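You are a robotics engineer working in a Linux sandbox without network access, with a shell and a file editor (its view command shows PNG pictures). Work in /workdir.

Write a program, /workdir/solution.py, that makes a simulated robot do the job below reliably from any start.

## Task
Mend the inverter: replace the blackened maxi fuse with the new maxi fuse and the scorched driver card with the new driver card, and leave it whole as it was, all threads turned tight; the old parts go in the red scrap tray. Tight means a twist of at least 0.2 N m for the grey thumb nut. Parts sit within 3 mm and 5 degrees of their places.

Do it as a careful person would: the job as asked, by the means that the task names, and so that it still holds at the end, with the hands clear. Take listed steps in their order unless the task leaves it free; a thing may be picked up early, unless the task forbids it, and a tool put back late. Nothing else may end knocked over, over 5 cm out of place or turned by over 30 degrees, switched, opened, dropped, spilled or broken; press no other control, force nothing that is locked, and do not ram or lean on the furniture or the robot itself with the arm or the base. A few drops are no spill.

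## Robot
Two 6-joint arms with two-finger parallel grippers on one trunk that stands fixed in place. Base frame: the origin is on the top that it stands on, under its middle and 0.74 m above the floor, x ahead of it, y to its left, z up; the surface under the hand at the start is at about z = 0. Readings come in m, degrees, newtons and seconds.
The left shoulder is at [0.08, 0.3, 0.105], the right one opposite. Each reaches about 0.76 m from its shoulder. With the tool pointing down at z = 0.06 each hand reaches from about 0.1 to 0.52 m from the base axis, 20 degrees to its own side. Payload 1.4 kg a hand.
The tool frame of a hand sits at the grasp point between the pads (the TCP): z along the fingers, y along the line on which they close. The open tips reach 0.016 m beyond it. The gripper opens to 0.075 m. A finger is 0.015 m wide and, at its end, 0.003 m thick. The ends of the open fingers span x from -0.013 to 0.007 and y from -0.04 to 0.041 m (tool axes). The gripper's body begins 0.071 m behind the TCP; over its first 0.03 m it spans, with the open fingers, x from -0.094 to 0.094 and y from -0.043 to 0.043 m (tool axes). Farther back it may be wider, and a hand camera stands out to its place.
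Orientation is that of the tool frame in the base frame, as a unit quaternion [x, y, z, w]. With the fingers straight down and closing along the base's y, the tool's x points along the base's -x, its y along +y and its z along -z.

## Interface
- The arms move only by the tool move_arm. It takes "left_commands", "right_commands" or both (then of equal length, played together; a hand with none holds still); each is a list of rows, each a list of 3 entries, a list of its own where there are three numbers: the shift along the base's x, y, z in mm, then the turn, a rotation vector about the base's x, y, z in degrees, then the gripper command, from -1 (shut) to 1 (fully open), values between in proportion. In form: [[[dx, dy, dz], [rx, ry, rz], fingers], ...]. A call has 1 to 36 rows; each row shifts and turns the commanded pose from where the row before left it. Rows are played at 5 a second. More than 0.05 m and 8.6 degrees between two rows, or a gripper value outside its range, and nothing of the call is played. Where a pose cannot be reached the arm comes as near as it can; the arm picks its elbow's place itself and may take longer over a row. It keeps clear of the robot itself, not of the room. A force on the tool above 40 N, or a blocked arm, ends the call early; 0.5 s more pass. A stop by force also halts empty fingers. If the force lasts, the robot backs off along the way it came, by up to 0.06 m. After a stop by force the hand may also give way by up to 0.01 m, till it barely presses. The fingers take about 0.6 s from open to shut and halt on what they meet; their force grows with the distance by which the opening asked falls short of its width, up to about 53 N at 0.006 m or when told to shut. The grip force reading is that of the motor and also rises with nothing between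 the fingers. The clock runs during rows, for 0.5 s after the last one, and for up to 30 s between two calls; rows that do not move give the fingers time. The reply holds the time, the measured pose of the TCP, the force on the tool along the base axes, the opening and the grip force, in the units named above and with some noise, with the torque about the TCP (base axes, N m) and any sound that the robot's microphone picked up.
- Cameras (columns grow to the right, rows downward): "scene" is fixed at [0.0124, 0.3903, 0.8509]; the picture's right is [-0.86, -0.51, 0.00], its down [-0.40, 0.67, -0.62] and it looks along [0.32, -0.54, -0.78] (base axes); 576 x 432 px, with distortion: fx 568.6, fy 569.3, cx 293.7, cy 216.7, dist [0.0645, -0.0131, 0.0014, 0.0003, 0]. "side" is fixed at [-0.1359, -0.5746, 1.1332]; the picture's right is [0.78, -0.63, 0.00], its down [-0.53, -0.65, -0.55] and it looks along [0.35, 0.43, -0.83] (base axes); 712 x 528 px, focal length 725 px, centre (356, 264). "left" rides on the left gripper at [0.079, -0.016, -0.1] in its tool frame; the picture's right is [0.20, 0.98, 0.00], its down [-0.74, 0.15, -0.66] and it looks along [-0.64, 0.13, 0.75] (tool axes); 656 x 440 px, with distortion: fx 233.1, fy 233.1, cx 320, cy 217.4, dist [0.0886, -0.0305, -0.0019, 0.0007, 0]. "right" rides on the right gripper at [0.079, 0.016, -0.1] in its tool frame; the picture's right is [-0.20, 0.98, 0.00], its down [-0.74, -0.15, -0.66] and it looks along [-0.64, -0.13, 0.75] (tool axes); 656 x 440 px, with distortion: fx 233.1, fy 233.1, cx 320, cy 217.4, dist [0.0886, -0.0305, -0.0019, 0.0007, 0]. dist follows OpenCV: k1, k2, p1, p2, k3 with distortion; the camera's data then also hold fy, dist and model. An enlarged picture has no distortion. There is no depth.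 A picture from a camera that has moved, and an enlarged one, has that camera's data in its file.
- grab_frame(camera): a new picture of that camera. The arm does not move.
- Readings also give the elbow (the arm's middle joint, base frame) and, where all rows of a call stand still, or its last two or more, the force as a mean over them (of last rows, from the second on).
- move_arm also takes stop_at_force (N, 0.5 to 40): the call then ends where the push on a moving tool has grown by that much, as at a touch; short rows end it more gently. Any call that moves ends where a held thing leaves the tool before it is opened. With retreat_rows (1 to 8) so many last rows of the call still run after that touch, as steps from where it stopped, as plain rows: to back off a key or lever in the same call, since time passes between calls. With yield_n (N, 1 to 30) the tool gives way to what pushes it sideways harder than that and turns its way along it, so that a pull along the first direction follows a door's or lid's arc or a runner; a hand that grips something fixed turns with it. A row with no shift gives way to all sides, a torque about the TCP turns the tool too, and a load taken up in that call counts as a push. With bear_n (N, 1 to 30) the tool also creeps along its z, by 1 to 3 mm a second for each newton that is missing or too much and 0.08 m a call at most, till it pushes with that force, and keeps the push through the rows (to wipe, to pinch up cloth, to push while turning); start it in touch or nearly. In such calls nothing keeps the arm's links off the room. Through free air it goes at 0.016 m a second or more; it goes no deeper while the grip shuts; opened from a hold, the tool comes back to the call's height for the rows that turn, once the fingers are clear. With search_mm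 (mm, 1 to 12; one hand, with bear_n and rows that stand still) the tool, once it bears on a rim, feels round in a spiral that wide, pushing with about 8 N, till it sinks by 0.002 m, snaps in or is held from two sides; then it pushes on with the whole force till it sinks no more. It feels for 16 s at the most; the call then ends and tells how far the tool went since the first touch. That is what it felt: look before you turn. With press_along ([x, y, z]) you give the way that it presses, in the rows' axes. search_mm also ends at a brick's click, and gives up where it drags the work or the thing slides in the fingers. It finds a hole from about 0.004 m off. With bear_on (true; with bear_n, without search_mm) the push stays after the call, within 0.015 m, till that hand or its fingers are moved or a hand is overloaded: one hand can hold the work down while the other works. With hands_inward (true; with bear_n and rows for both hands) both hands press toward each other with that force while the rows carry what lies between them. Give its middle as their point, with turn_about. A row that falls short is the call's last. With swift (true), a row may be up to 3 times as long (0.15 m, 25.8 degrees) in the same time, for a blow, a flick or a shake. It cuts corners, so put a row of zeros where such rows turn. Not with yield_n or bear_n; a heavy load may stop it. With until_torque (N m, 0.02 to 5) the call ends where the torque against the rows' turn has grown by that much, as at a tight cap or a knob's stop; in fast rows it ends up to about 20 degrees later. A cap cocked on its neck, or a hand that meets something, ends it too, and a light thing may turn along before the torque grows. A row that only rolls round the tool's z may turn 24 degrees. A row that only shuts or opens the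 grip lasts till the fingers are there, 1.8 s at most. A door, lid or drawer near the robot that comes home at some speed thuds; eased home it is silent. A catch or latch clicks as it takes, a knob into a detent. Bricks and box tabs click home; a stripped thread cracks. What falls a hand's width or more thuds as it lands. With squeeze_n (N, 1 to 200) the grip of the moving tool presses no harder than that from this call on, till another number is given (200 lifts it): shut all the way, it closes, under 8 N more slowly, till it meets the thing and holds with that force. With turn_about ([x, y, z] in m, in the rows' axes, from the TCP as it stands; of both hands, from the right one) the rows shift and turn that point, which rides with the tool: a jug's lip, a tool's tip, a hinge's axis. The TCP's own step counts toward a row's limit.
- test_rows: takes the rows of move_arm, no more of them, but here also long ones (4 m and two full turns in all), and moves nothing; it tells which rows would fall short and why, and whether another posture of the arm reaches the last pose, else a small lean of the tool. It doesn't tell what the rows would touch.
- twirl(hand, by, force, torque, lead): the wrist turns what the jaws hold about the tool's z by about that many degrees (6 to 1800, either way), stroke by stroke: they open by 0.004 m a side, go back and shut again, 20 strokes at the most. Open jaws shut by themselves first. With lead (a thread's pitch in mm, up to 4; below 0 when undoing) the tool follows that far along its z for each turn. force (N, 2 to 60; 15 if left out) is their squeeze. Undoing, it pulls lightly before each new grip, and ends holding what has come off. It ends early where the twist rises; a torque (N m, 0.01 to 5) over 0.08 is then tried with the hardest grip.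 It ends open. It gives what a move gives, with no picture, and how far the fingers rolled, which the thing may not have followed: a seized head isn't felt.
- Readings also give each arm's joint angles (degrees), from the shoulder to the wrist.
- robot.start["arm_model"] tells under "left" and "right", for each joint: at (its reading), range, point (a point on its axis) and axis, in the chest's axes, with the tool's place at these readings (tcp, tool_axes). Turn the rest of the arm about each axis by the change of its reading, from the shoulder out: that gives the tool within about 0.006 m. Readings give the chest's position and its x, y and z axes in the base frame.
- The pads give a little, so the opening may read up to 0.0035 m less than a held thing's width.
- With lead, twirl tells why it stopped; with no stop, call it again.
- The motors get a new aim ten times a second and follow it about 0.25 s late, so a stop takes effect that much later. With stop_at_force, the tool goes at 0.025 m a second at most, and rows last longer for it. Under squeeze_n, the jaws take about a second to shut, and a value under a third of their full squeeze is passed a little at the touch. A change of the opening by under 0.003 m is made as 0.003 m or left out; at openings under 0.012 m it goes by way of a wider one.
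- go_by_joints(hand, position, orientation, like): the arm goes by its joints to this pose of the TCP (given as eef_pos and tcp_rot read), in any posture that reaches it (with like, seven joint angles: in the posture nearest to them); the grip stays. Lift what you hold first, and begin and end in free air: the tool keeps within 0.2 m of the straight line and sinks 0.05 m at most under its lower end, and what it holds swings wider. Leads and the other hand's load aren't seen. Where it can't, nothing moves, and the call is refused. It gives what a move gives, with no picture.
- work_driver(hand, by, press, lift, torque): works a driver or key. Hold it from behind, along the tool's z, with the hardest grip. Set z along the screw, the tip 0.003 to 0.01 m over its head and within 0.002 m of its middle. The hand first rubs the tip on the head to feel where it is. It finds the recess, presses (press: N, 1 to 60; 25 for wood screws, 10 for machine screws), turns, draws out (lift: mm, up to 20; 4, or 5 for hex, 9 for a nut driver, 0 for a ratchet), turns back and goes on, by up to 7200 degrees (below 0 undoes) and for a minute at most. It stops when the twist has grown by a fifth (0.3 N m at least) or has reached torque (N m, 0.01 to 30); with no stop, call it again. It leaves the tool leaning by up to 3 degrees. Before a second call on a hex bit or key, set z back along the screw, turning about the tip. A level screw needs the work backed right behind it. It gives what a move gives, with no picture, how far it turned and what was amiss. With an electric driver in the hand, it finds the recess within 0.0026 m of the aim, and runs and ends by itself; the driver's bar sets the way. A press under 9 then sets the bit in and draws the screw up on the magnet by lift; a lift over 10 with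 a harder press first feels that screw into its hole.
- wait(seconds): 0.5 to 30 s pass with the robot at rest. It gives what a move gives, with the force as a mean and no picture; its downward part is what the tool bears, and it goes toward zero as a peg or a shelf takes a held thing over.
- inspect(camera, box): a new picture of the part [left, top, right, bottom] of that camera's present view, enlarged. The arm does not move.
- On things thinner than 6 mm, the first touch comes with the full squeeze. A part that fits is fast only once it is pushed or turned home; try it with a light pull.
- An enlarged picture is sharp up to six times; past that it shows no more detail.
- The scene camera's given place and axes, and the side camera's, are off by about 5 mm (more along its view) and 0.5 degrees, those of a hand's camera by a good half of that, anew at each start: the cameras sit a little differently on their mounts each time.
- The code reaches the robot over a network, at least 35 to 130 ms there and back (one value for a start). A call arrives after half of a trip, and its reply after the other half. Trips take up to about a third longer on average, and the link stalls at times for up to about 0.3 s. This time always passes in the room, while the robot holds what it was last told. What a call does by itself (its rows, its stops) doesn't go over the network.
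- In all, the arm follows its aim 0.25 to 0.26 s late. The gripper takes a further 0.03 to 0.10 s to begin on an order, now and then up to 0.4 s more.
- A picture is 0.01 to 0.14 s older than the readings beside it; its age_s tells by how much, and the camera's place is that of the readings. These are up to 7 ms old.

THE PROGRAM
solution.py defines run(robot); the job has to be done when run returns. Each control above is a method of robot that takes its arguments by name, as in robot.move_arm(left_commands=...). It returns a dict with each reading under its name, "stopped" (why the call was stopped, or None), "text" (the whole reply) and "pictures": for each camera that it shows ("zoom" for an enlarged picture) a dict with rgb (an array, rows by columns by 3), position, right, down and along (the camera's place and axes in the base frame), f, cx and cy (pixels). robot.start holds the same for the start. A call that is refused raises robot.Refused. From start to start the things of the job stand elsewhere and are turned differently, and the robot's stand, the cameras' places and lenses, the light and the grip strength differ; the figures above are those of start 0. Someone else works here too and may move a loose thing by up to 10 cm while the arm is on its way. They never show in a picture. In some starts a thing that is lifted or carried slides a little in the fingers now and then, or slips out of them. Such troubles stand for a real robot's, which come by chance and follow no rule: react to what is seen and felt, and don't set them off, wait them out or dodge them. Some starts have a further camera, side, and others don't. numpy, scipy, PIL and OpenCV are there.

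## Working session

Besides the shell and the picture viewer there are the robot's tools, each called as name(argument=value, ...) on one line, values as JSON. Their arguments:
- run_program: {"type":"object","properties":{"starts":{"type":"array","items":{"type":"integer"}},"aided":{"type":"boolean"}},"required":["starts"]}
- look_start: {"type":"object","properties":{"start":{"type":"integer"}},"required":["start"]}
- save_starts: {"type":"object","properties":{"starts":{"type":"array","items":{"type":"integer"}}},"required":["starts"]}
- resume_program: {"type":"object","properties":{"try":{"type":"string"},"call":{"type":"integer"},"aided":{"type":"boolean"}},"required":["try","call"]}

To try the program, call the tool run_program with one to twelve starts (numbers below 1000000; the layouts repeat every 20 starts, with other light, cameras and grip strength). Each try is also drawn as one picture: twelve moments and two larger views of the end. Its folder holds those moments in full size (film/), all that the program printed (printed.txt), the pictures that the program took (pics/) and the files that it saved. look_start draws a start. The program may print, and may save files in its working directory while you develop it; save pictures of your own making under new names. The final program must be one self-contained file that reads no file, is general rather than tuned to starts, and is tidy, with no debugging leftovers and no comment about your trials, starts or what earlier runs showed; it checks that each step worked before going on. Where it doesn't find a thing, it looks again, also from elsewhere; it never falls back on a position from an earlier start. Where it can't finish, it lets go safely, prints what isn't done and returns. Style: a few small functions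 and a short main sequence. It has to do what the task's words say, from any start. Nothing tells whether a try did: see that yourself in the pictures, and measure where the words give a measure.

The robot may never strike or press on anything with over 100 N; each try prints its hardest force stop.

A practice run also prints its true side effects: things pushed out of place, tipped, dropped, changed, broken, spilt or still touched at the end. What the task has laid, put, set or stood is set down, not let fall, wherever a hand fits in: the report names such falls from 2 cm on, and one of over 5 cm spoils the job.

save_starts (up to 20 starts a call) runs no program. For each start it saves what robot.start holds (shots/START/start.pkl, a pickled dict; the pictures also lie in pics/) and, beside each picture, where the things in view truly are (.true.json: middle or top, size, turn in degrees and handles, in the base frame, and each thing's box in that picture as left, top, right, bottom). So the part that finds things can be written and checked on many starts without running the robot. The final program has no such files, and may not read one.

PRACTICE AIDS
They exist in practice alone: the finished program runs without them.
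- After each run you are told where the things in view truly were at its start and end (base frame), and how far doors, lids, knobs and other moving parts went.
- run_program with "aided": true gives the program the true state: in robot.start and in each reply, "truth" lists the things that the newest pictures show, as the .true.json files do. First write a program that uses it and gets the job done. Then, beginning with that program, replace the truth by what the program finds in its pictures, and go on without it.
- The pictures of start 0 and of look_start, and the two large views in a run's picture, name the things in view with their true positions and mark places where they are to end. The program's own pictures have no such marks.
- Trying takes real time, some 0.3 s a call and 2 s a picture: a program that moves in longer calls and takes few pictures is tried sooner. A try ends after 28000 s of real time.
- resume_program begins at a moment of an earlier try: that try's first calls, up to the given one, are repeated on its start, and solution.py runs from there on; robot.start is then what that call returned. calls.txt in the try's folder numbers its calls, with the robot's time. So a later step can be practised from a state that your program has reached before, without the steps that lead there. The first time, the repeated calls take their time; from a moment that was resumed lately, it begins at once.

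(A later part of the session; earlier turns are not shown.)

```bash
cd /workdir && wc -l dev/*.py && cat dev/core.py
```

```text
   43 dev/base0.py
  639 dev/core.py
   61 dev/dbg.py
   25 dev/dl.py
   25 dev/e1.py
   29 dev/e10.py
   19 dev/e11.py
   19 dev/e12.py
   23 dev/e2.py
   15 dev/e3.py
   22 dev/e4.py
   18 dev/e5.py
   15 dev/e6.py
   26 dev/e7.py
   12 dev/e8.py
   17 dev/e9.py
   77 dev/job0.py
   57 dev/job1.py
   61 dev/kin.py
   18 dev/kin0.py
   99 dev/new.py
   24 dev/off.py
  103 dev/parts.py
   78 dev/vis0.py
 1525 total
import functools
import itertools

import cv2
import numpy as np
from scipy.optimize import least_squares
from scipy.spatial.transform import Rotation

# ---------------------------------------------------------------- geometry (mm, degrees)

X, Y, Z = np.eye(3)


def turn(vector):
    return cv2.Rodrigues(np.radians(np.array(vector, float)))[0]


def angles(rotation):
    return np.degrees(Rotation.from_matrix(rotation).as_rotvec())


def pose(place=(0, 0, 0), rotation=np.eye(3)):
    result = np.eye(4)
    result[:3, :3], result[:3, 3] = rotation, place
    return result


def twist(six):
    return pose(six[:3], turn(six[3:]))


def untwist(frame):
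    return np.r_[frame[:3, 3], angles(frame[:3, :3])]


def inv(frame):
    return pose(-frame[:3, :3].T @ frame[:3, 3], frame[:3, :3].T)


def apply(frame, points):
    return np.asarray(points, float) @ frame[:3, :3].T + frame[:3, 3]


def shifted(frame, by):
    return pose(frame[:3, 3] + by, frame[:3, :3])


def tool(place, yaw=0, pitch=0):
    """Fingers down with the camera behind them, leaned forward by pitch, then headed along yaw."""
    return pose(place, turn(Z * yaw) @ turn(Y * (180 - pitch)))


def heading(vector):
    return np.degrees(np.arctan2(vector[1], vector[0]))


def wrap(angle, period=360):
    return (angle + period / 2) % period - period / 2


norm = np.linalg.norm

# ---------------------------------------------------------------- the arm's kinematics

LOW = np.array([-148, -88, 2, -88, 2, -118.])
HIGH = np.array([173, 118, 175, 88, 178, 118.])
UPPER_ARM, FOREARM, WRIST, TOOL = 264., np.array([245., 0, 60]), 74., np.array([44, 0, 166.4])
DEAD_BAND = np.array([.42, .7, .6, .42, .6, .55])
PLAY = np.array([.17, .04, .03, .06, .1, .14])
STIFFNESS = np.radians([80, 80, 80, 10, 10, 10])
SAFE = 138
APEX = np.array([7., 0, 13])


def forward(side, q):
    """Tool pose in the frame of the arm's foot; side is 1 for the right arm and -1 for the left."""
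    rotation = turn(Z * side * q[0])
    place = rotation @ (20 * X)
    for pitch, link in ((q[1], UPPER_ARM * Z), (q[2] - 90, FOREARM), (q[3], WRIST * X)):
        rotation = rotation @ turn(Y * pitch)
        place = place + rotation @ link
    rotation = rotation @ turn(Z * side * (90 - q[4])) @ turn(X * side * q[5]) @ turn(Y * 90)
    return pose(place + rotation @ TOOL, rotation)


def inverse(side, frame):
    """Joint angles for a tool pose; beyond the arm's length the elbow is put outside its range."""
    wrist = apply(frame, -TOOL)
    yaw = heading(wrist)
    local = turn(-Z * yaw) @ frame[:3, :3]
    pitch = np.degrees(np.arctan2(-local[2, 2], local[0, 2]))
    bend = np.degrees(np.arcsin(np.clip(local[1, 2], -1, 1)))
    joint = np.array([norm(wrist[:2]) - 20, 0, wrist[2]]) - turn(Y * pitch) @ (WRIST * X)
    cosine = (UPPER_ARM ** 2 + joint @ joint - FOREARM @ FOREARM) / (2 * UPPER_ARM * norm(joint))
    shoulder = np.degrees(np.arctan2(joint[0], joint[2]) - np.arccos(np.clip(cosine, -1, 1)))
    fore = joint - turn(Y * shoulder) @ (UPPER_ARM * Z)
    slope = np.degrees(np.arctan2(FOREARM[2], FOREARM[0]) - np.arctan2(fore[2], fore[0]))
    rest = (turn(Y * pitch) @ turn(Z * bend)).T @ local
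    elbow = slope - shoulder + 90 - 1000 * max(0, abs(cosine) - 1)
    return np.array([side * yaw, shoulder, elbow, wrap(pitch - slope), 90 - side * bend, side * heading(rest[1:, 1])])


def margin(q):
    return min((q - LOW).min(), (HIGH - q).min())

# ---------------------------------------------------------------- pictures


class Picture:
    def __init__(self, data):
        self.rgb = data['rgb'].astype(np.float32)
        self.size = np.array(self.rgb.shape[1::-1])
        self.focal = np.array([data['f'], data.get('fy', data['f'])])
        self.centre = np.array([data['cx'], data['cy']])
        self.dist = np.array(data.get('dist', np.zeros(5)), float)
        axes = Rotation.from_matrix(np.array([data['right'], data['down'], data['along']]).T)
        self.frame = pose(1000 * np.array(data['position']), axes.as_matrix())

    def pixels(self, local):
        depth = np.maximum(local[..., 2], 1e-3)
        x, y = np.clip(local[..., 0] / depth, -3, 3), np.clip(local[..., 1] / depth, -3, 3)
        k1, k2, p1, p2 = self.dist[:4]
        r = np.minimum(x * x + y * y, 3)
        k = 1 + k1 * r + k2 * r * r
        return np.stack([x * k + 2 * p1 * x * y + p2 * (r + 2 * x * x),
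                         y * k + 2 * p2 * x * y + p1 * (r + 2 * y * y)], -1) * self.focal + self.centre

    def project(self, points):
        return self.pixels(apply(inv(self.frame), points))

    def inside(self, pixels, border=3):
        return ((pixels > border) & (pixels < self.size - 1 - border)).all(-1)

    def rays(self, pixels):
        flat = (np.reshape(pixels, (-1, 1, 2)).astype(float) - self.centre) / self.focal
        flat = cv2.undistortPoints(flat, np.eye(3), self.dist)[:, 0]
        return np.c_[flat, np.ones(len(flat))]

    def on_level(self, pixels, height):
        rays = self.rays(pixels) @ self.frame[:3, :3].T
        return self.frame[:3, 3] + rays * ((height - self.frame[2, 3]) / rays[:, 2])[:, None]


def sample(image, pixels):
    pixels = pixels.astype(np.float32)
    return cv2.remap(image, pixels[..., 0], pixels[..., 1], cv2.INTER_LINEAR)


def blur(image, sigma):
    return cv2.GaussianBlur(image, (0, 0), sigma)

# ---------------------------------------------------------------- fitting wire models to pictures


def line(start, end, step=2., trim=0.):
    """Points along a line, each with the line's direction."""
    start, end = np.array(start, float), np.array(end, float)
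    length = norm(end - start)
    count = max(1, int((length - 2 * trim) / step))
    along = trim + (np.arange(count) + .5) * (length - 2 * trim) / count
    return np.c_[start + along[:, None] * (end - start) / length, np.tile((end - start) / length, (count, 1))]


def rectangle(x0, x1, y0, y1, z, step=2., trim=0.):
    corners = [(x0, y0, z), (x1, y0, z), (x1, y1, z), (x0, y1, z)]
    return np.vstack([line(corners[k - 1], corners[k], step, trim) for k in range(4)])


def circle(centre, radius, count=24):
    angle = np.arange(count) * 2 * np.pi / count
    return np.c_[centre + radius * np.c_[np.cos(angle), np.sin(angle), 0 * angle],
                 -np.sin(angle), np.cos(angle), 0 * angle]


def outline(picture, view, wires):
    """Where the wires fall in the picture, their normals there, and which are in view."""
    local = apply(view, wires[:, :3])
    pixels = picture.pixels(local)
    along = picture.pixels(local + .3 * wires[:, 3:6] @ view[:3, :3].T) - pixels
    along /= norm(along, axis=1, keepdims=True) + 1e-9
    seen = picture.inside(pixels) & (local[:, 2] > 20) & (norm(local[:, :2], axis=1) < 1.7 * local[:, 2])
    return pixels, along[:, ::-1] * [-1, 1], seen


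def peaks(profile, offsets, least):
    """Offset of each row's best peak, nearer ones preferred, and whether it is strong enough."""
    rows = np.arange(len(profile))
    best = np.argmax(profile * (1 - .4 * abs(offsets) / offsets[-1]), 1)
    inner = np.clip(best, 2, len(offsets) - 3)
    before, peak, after = profile[rows, inner - 2], profile[rows, inner], profile[rows, inner + 2]
    fine = np.clip((before - after) / np.minimum(before - 2 * peak + after, -1e-6), -2, 2)
    return offsets[inner] + fine * (offsets[1] - offsets[0]), (best == inner) & (peak > least) & (before * after > 0)


def fit(picture, start, spread, match, reaches, noise=.5):
    """Refine a model's pose in the camera frame. spread is the covariance of a twist in the model's axes.

    match(view, reach) gives model points, the pixels that they were found at, and the normals there.
    Returns the twist, its covariance and the number of points that agree.
    """
    prior, change = np.linalg.inv(spread), np.zeros(6)
    for reach in reaches:
        points, found, normals = match(start @ twist(change), reach)
        scale = max(reach / 5, noise)

        def misses(six):
            return ((picture.pixels(apply(start @ twist(six), points)) - found) * normals).sum(1)

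        for _ in range(4):
            miss = misses(change)
            slopes = np.stack([(misses(change + 1e-3 * unit) - miss) / 1e-3 for unit in np.eye(6)], 1)
            weights = 1 / (scale * (1 + (miss / scale) ** 2)) ** 2
            information = slopes.T @ (slopes * weights[:, None]) + prior
            change = change - np.linalg.solve(information, slopes.T @ (weights * miss) + prior @ change)
    return change, np.linalg.inv(information), int((abs(miss) < 1.5 * scale).sum())


BOARD_LINES = np.vstack(
    [rectangle(*sides, 8, 4, 6) for sides in ((-110, 210, -380, 380), (-80, 56, 142, 348), (86, 190, 167, 323),
                                             (-20, 84, -287, -143), (-79, -45, -273, -137))]
    + [circle((118, y, 8), 15) for y in (-84, -28, 28, 84)])


def painted_lines(picture):
    """How much each pixel looks like a light line on the blue board."""
    smooth = blur(picture.rgb, .6)
    width = 2 * int(picture.focal[0] / 75) + 1
    ground = cv2.morphologyEx(smooth, cv2.MORPH_OPEN, np.ones((width, width), np.uint8))
    red, green, blue = ground.transpose(2, 0, 1) + 1
    board = (red < .93 * green) & (red > .5 * green) & (blue > .98 * green) & (blue < 1.35 * green) & (green > 45)
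    return (smooth[..., 0] - red + 1) / (green + 20) * cv2.dilate(board.astype(np.uint8), None)


def match_board(picture, lines, origin):
    wires = BOARD_LINES.copy()
    wires[:, :3], wires[:, 3:] = apply(origin, wires[:, :3]), wires[:, 3:] @ origin[:3, :3].T
    border = (abs(BOARD_LINES[:, 0] - 50) == 160) | (abs(BOARD_LINES[:, 1]) == 380)

    def match(view, reach):
        pixels, normals, seen = outline(picture, view, wires)
        aside = picture.pixels(apply(view, wires[:, :3] + np.cross(wires[:, 3:], origin[:3, 2]))) - pixels
        if reach < 4:
            seen &= abs((aside * normals).sum(1)) > np.where(border, .75, .35)
        offsets = np.arange(-reach, reach + .1, .5)
        offset, strong = peaks(sample(lines, pixels[:, None] + normals[:, None] * offsets[:, None]), offsets, .07)
        return wires[seen & strong, :3], (pixels + normals * offset[:, None])[seen & strong], normals[seen & strong]
    return match


def likely_turns(picture, lines, span):
    """Turns of the camera that lay the board's lines best on those in the picture."""
    nearness = np.exp(-cv2.distanceTransform((lines < .12).astype(np.uint8), cv2.DIST_L2, 3) ** 2 / 18)
    view = inv(picture.frame)
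    local = apply(view, BOARD_LINES[outline(picture, view, BOARD_LINES)[2], :3][::3])
    steps = np.arange(-span, span + .1)
    turns = Rotation.from_rotvec(np.stack(np.meshgrid(steps, steps, steps[::2]), -1).reshape(-1, 3), degrees=True)
    score = sample(nearness, picture.pixels(local @ turns.as_matrix())).sum(1)
    return [pose(rotation=turns[k].as_matrix()) for k in np.argsort(-score)[:6]]


def plan_view(picture, image, xs, ys, height):
    """An image of a picture's size, laid flat on a level; its rows run along x and its columns along y."""
    return sample(image, picture.project(np.stack(np.broadcast_arrays(xs[:, None], ys, height), -1)))


def find_board(picture):
    """The board's level pose as a fixed camera has it, that camera's pose on the board, and the points that agree."""
    lines, xs, ys = painted_lines(picture), np.arange(-100, 900, 4), np.arange(-800, 900, 4)
    seen = blur(np.minimum(plan_view(picture, lines, xs, ys, 8), .2), 1)
    seen, found = seen - blur(seen, 4), []
    for yaw in range(-45, 46):
        cells = np.round(BOARD_LINES[:, :3] @ turn(Z * yaw).T / 4).astype(int)[:, :2]
        low = cells.min(0)
        pattern = np.zeros(cells.max(0) - low + 1, np.float32)
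        pattern[tuple((cells - low).T)] = 1
        _, score, _, (column, row) = cv2.minMaxLoc(cv2.matchTemplate(seen, pattern, cv2.TM_CCORR))
< truncated lines 320-394 >
...self.name, self.side = robot, name, 1 if name == 'right' else -1
        self.foot = pose((60, -300 * self.side, 105))
        self.placed = self.foot
        self.errors, self.doubt = np.zeros(24), np.diag(self.SPREAD ** 2)
        self.sag, self.slack, self.grip, self.q = np.zeros(6), np.zeros(6), 1., None
        self.read(robot.start)
        self.command = self.q
        self.lens = Picture(robot.start['pictures'][name])
        self.mount = inv(self.foot @ forward(self.side, self.q)) @ self.lens.frame

    def read(self, reply):
        self.reply = reply
        reading = pose(1000 * np.array(reply[self.name + '_eef_pos']),
                       Rotation.from_quat(reply[self.name + '_tcp_rot']).as_matrix())
        before, self.q = self.q, inverse(self.side, inv(self.foot) @ reading)
        self.width = 1000 * reply[self.name + '_width']
        self.force = np.array(reply[self.name + '_wrist_force'])
        self.torque = np.array(reply[self.name + '_ft_torque'])
        if before is not None:
            self.slack = np.clip(self.slack + self.q - before, -PLAY, PLAY)
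            keep = np.r_[np.ones(18), np.full(6, np.exp(-norm(self.q - before) / 120))]
            self.errors = self.errors * keep
            self.doubt = self.doubt * np.outer(keep, keep) + np.diag((1 - keep ** 2) * self.SPREAD ** 2)

    def true(self, q=None, errors=None):
        q, errors = self.q if q is None else q, self.errors if errors is None else errors
        arm = forward(self.side, q - np.clip(self.slack + q - self.q, -PLAY, PLAY) + errors[:6])
        return self.placed @ twist(errors[6:12]) @ arm @ twist(errors[12:18] + errors[18:])

    def joints(self, frame):
        """Motor angles for a true pose, before the gears' play."""
        arm = inv(self.placed @ twist(self.errors[6:12])) @ frame @ inv(twist(self.errors[12:18] + self.errors[18:]))
        return inverse(self.side, arm) - self.errors[:6]

    @property
    def base(self):
        return self.placed @ inv(self.foot)

    @property
    def place(self):
        return self.true()[:3, 3]

    # ---- moving

    def commands(self, path):
        """Commands that draw the joints along a path, each leading by the joint's play and dead band."""
        lead, slack = np.clip(self.command - self.q - self.sag, -DEAD_BAND, DEAD_BAND), self.slack
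        result, last = [], self.q - self.slack
        for q in path:
            lead = np.clip(lead + 15 * (q - last), -DEAD_BAND, DEAD_BAND)
            slack = np.clip(slack + 3 * (q - last), -PLAY, PLAY)
            result.append(q + slack + lead + self.sag)
            last = q
        return result

    def play(self, commands, rest=2, first=0, **options):
        """Send joint commands as rows of the tool's pose; returns why the arm stopped early, if it did."""
        still = [[0, 0, 0], [0, 0, 0], self.grip]
        rows, before, scale = [still] * first, forward(self.side, self.command), 3 if options.get('swift') else 1
        for self.command in np.clip(np.reshape(commands, (-1, 6)), LOW + .5, HIGH - .5):
            after = forward(self.side, self.command)
            shift, rotation = after[:3, 3] - before[:3, 3], angles(after[:3, :3] @ before[:3, :3].T)
            parts = int(max(norm(shift) / 48, norm(rotation) / 8.4) / scale) + 1
            rows += [[(shift / parts).tolist(), (rotation / parts).tolist(), self.grip]] * parts
            before = after
        rows += [still] * rest
        for begin in range(0, len(rows), 36):
            self.read(self.robot.move_arm(**{self.name + '_commands': rows[begin:begin + 36]}, **options))
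            if self.reply['stopped'] or 'out of reach' in self.reply['text']:
                self.command = self.q
                return self.reply['stopped'] or 'out of reach'

    def strain(self, q, force):
        """How far the command has to lie beyond the joint angles q for the tool to push with a force."""
        here = self.true(q)[:3, 3]
        levers = np.array([self.true(q + .5 * unit)[:3, 3] - here for unit in np.eye(6)]) / np.radians(.5) / 1000
        return levers @ force / STIFFNESS

    def follow(self, path, force=None, **options):
        commands = self.commands(path)
        if force is not None:
            commands = [command + self.strain(q, force) for command, q in zip(commands, path)]
        return self.play(commands, **options)

    def bearing(self, place):
        return heading(place - self.placed[:3, 3])

    def eased(self, frame):
        """A tool pose leaned outward as little as the wrist's range asks for."""
        across = turn(Z * self.bearing(frame[:3, 3])) @ Y
        for _ in range(12):
            q = self.joints(frame)
            excess = 8 if q[2] < LOW[2] else min(q[3] - HIGH[3] + 2.5, 16) / 2
            if excess < .1:
                break
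            frame = pose(frame[:3, 3], turn(-across * excess) @ frame[:3, :3])
        return frame

    def room(self, frame):
        return margin(self.joints(frame))

    def shape(self, frame, width):
        """Points on the hand and on the wrist's motor, which stands out from it."""
        wrist = apply(frame, -TOOL)
        across = turn(Z * self.bearing(wrist)) @ Y
        out = np.cross(frame[:3, 2], across) / norm(np.cross(frame[:3, 2], across))
        motor = np.array([(x, y, z) for x in (-25, 10, 45) for y in (-35, 0, 35) for z in (60, 100)])
        return np.vstack([apply(frame, hand_shape(width)), wrist + motor @ [np.cross(out, across), across, out]])

    def clearance(self, frame, width, obstacles):
        """The gap between the hand at a pose and the obstacles or the robot itself."""
        q, points = self.joints(frame), self.shape(frame, width)
        shoulder = self.placed @ pose(rotation=turn(Z * self.side * q[0])) @ pose(20 * X, turn(Y * q[1]))
        body = [Rod(apply(self.placed, [-105 * Z, 10 * Z]), 42), Rod(apply(shoulder, [0 * Z, UPPER_ARM * Z]), 43),
                Rod(apply(self.base, [-40 * Z, 25 * Z]), 52), Rod(apply(self.base, [0 * Z, 75 * Z]), 38),
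                Rod(apply(self.base, [(0, 0, 90), (-170, 0, 600)]), 28)]
        return min(obstacle.distance(points).min() for obstacle in body + obstacles)

    def choose(self, options, obstacles, enough=8.):
        """Of options (cost, opening, poses, ...), the one in reach with the most clearance for its cost."""
        best, chosen = -np.inf, None
        for option in sorted(options, key=lambda option: option[0]):
            cost, width, frames = option[:3]
            if enough - cost > best and min(map(self.room, frames)) > 3:
                gap = min(self.clearance(frame, width, obstacles) for frame in frames)
                if gap > 0 and min(gap, enough) - cost > best:
                    best, chosen = min(gap, enough) - cost, option
        if chosen is None:
            raise Failed(f'the {self.name} hand has no room')
        self.gap = best + chosen[0]
        return chosen[1:]

    def swing(self, frame, step=7.):
        """Travel through free air, joint by joint but without sinking on the way."""
        frame, start, height = self.eased(frame), self.q - self.slack, self.place[2]
        goal = np.clip(self.joints(frame), LOW + 2, HIGH - 2)
        count = int(max(abs(goal - start)[:5].max(), abs(goal - start)[5] / 2, norm(frame[:3, 3] - self.place) / 5) / step) + 1
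        path = []
        for part in np.arange(1, count + 1) / count:
            between = self.true(start + part * (goal - start))
            between[2, 3] = max(between[2, 3], height + part * (frame[2, 3] - height))
            path.append(self.joints(self.eased(between)))
        return self.follow(path[:-1] + [goal], swift=True)

    def glide(self, frame, step=10., **options):
        """Move in a straight line, by about step mm a row."""
        start = self.true()
        shift, rotation = frame[:3, 3] - start[:3, 3], angles(frame[:3, :3] @ start[:3, :3].T)
        count = int(max(norm(shift), 2 * norm(rotation)) / step) + 1
        frames = [pose(start[:3, 3] + part * shift, turn(part * rotation) @ start[:3, :3])
                  for part in np.arange(1, count + 1) / count]
        return self.follow([self.joints(self.eased(frame)) for frame in frames], **options)

    def rise(self, height, step=15.):
        if self.place[2] < height - 5:
            self.glide(shifted(self.true(), Z * (height - self.place[2])), step, rest=0)

    def travel(self, frame, height=SAFE):
        """Go up, over and down to a pose."""
        self.rise(height)
        self.swing(shifted(frame, Z * max(0, height - frame[2, 3])))
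        if frame[2, 3] < height:
            self.glide(frame, 15)

    def span(self, place):
        """The least and the greatest heading that the upright tool can take at a place."""
        headings = self.bearing(place) + np.arange(-130, 131, 2)
        headings = [yaw for yaw in headings if abs(self.joints(tool(place, yaw))[5]) < HIGH[5] - 6]
        return headings[0], headings[-1]

    def circling(self, frame, by, rise=0., step=22.):
        """A joint path that turns a tool pose about the upright through it."""
        count = int(abs(by) / step) + 1
        return [self.joints(self.eased(pose(frame[:3, 3] + Z * rise * part, turn(Z * by * part) @ frame[:3, :3])))
                for part in np.arange(1, count + 1) / count]

    def nudge(self, shift):
        """Shift the tool a little by those of the three big joints that matter."""
        links = self.q - self.slack
        slopes = np.stack([self.true(self.q + unit)[:3, 3] - self.true(self.q - unit)[:3, 3] for unit in np.eye(6)[:3]], 1) / 2
        change = np.linalg.solve(slopes, shift)
        change[abs(change) * norm(slopes, axis=0) < .25] = 0
        return self.follow([links + np.r_[change, 0, 0, 0]])

    def settle(self, frame, within=.6, square=.7):
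        frame = self.eased(frame)
        for _ in range(8):
            lag = self.command - self.q
            self.sag = np.clip(self.sag, lag - DEAD_BAND, lag + DEAD_BAND)
            if norm(angles(frame[:3, :3] @ self.true()[:3, :3].T)) > square:
                self.glide(frame)
            elif norm(frame[:3, 3] - self.place) > within:
                self.nudge(frame[:3, 3] - self.place)
            else:
                return True
        return False

    def opening(self, width):
        """Set the opening that the next rows ask for."""
        self.grip = float(np.clip(width / 37.5 - 1, -1, 1))

    def jaws(self, width):
        self.opening(width)
        self.play([], rest=1)

    # ---- seeing

    def picture(self, box=None):
        reply = self.robot.grab_frame(camera=self.name) if box is None else self.robot.inspect(camera=self.name, box=box)
        picture = Picture(next(iter(reply['pictures'].values())))
        picture.frame = self.true() @ self.mount
        return picture

    def zoom(self, point, radius):
        """An enlarged picture of what lies within radius of a point."""
        self.lens.frame = self.true() @ self.mount
        half = np.clip(radius * self.lens.focal[0] / apply(inv(self.lens.frame), point)[2], 36, 215)
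        half = half * self.lens.size / self.lens.size[1]
        middle = np.clip(self.lens.project(point), half, self.lens.size - half)
        return self.picture([int(value) for value in np.r_[middle - half, middle + half]])

    def learn(self, change, covariance, slopes):
        """Take in a tool twist that a picture gave."""
        spread = slopes @ self.doubt @ slopes.T
        gain = self.doubt @ slopes.T @ np.linalg.inv(spread)
        wanted = self.true() @ twist(change)
        for _ in range(3):
            self.errors = self.errors + gain @ untwist(inv(self.true()) @ wanted)
        self.doubt = self.doubt - gain @ (spread - covariance) @ gain.T

    def slopes(self):
        back = inv(self.true())
        return np.stack([untwist(back @ self.true(errors=self.errors + .01 * unit)) for unit in np.eye(24)], 1) / .01

    def locate(self):
        """Find the hand's true pose from the board's lines; returns the picture."""
        picture, slopes = self.picture(), self.slopes()
        lines, spread = painted_lines(picture), slopes @ self.doubt @ slopes.T
        starts = [np.eye(4)] + (likely_turns(picture, lines, 8) if spread[3:, 3:].trace() > 2 else [])
        fits = []
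        for start in starts:
            frame = picture.frame @ start @ inv(self.mount)
            change, covariance, count = fit(picture, inv(self.mount), spread, match_board(picture, lines, inv(frame)),
                                            (8, 5, 3, 2))
            fits.append((count, frame @ inv(twist(change)), covariance))
        self.count, frame, covariance = max(fits, key=lambda entry: entry[0])
        self.surprise = untwist(inv(self.true()) @ frame)
        if self.count > 60:
            self.learn(self.surprise, covariance, slopes)
        picture.frame = self.true() @ self.mount
        return picture

    def fingertips(self):
        """Rays from the camera to the two fingertips."""
        picture = self.picture([232, 140, 408, 258])
        bright, found = blur(picture.rgb, .8).max(2), []
        for side in (-1, 1):
            x, y = picture.pixels(apply(inv(self.mount), [5, side * (self.width / 2 + 1), 16])).astype(int)
            left, top = max(x - 45, 0), max(y - 45, 0)
            patch = bright[top:y + 45, left:x + 45]
            dark = patch < .6 * np.percentile(patch, 4) + .4 * min(np.percentile(patch[:15], 20), 2.5 * np.percentile(patch, 4))
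            dark = cv2.morphologyEx(dark.astype(np.uint8), cv2.MORPH_OPEN, cv2.getStructuringElement(cv2.MORPH_ELLIPSE, (5, 5)))
            _, labels, stats, _ = cv2.connectedComponentsWithStats(dark)
            rows, columns = np.nonzero(labels == 1 + stats[1:, 4].argmax())
            widths = np.bincount(rows)
            share = np.clip(150 - np.cumsum(widths) + widths, 0, widths) / np.maximum(widths, 1)
            found.append([np.average(columns, weights=share[rows]) + left, np.average(rows, weights=share[rows]) + top])
        return picture.rays(np.array(found))[:, :2]

    def calibrate(self):
        """Find where the camera sits on the hand, from its view of the fingertips over the bare board."""
        views = []
        for width in (75, 50, 25):
            self.jaws(width)
            views.append((self.width, self.fingertips()))

        def mount(five):
            return pose(self.mount[:3, 3] + five[:3], turn([five[3], 0, five[4]]) @ self.mount[:3, :3])

        def misses(five):
            tips = np.array([apply(inv(mount(five)), APEX + np.outer([-1, 1], Y) * (width / 2 + 1.57)) for width, _ in views])
            return np.r_[140 * (tips[..., :2] / tips[..., 2:] - [rays for _, rays in views]).ravel(), .03 * five[3:]]

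        result = least_squares(misses, np.zeros(5))
        self.cal = np.r_[result.x, abs(result.fun).max()]
        if abs(result.fun).max() > .4:
            return False
        self.mount = mount(result.x)
        return True
```

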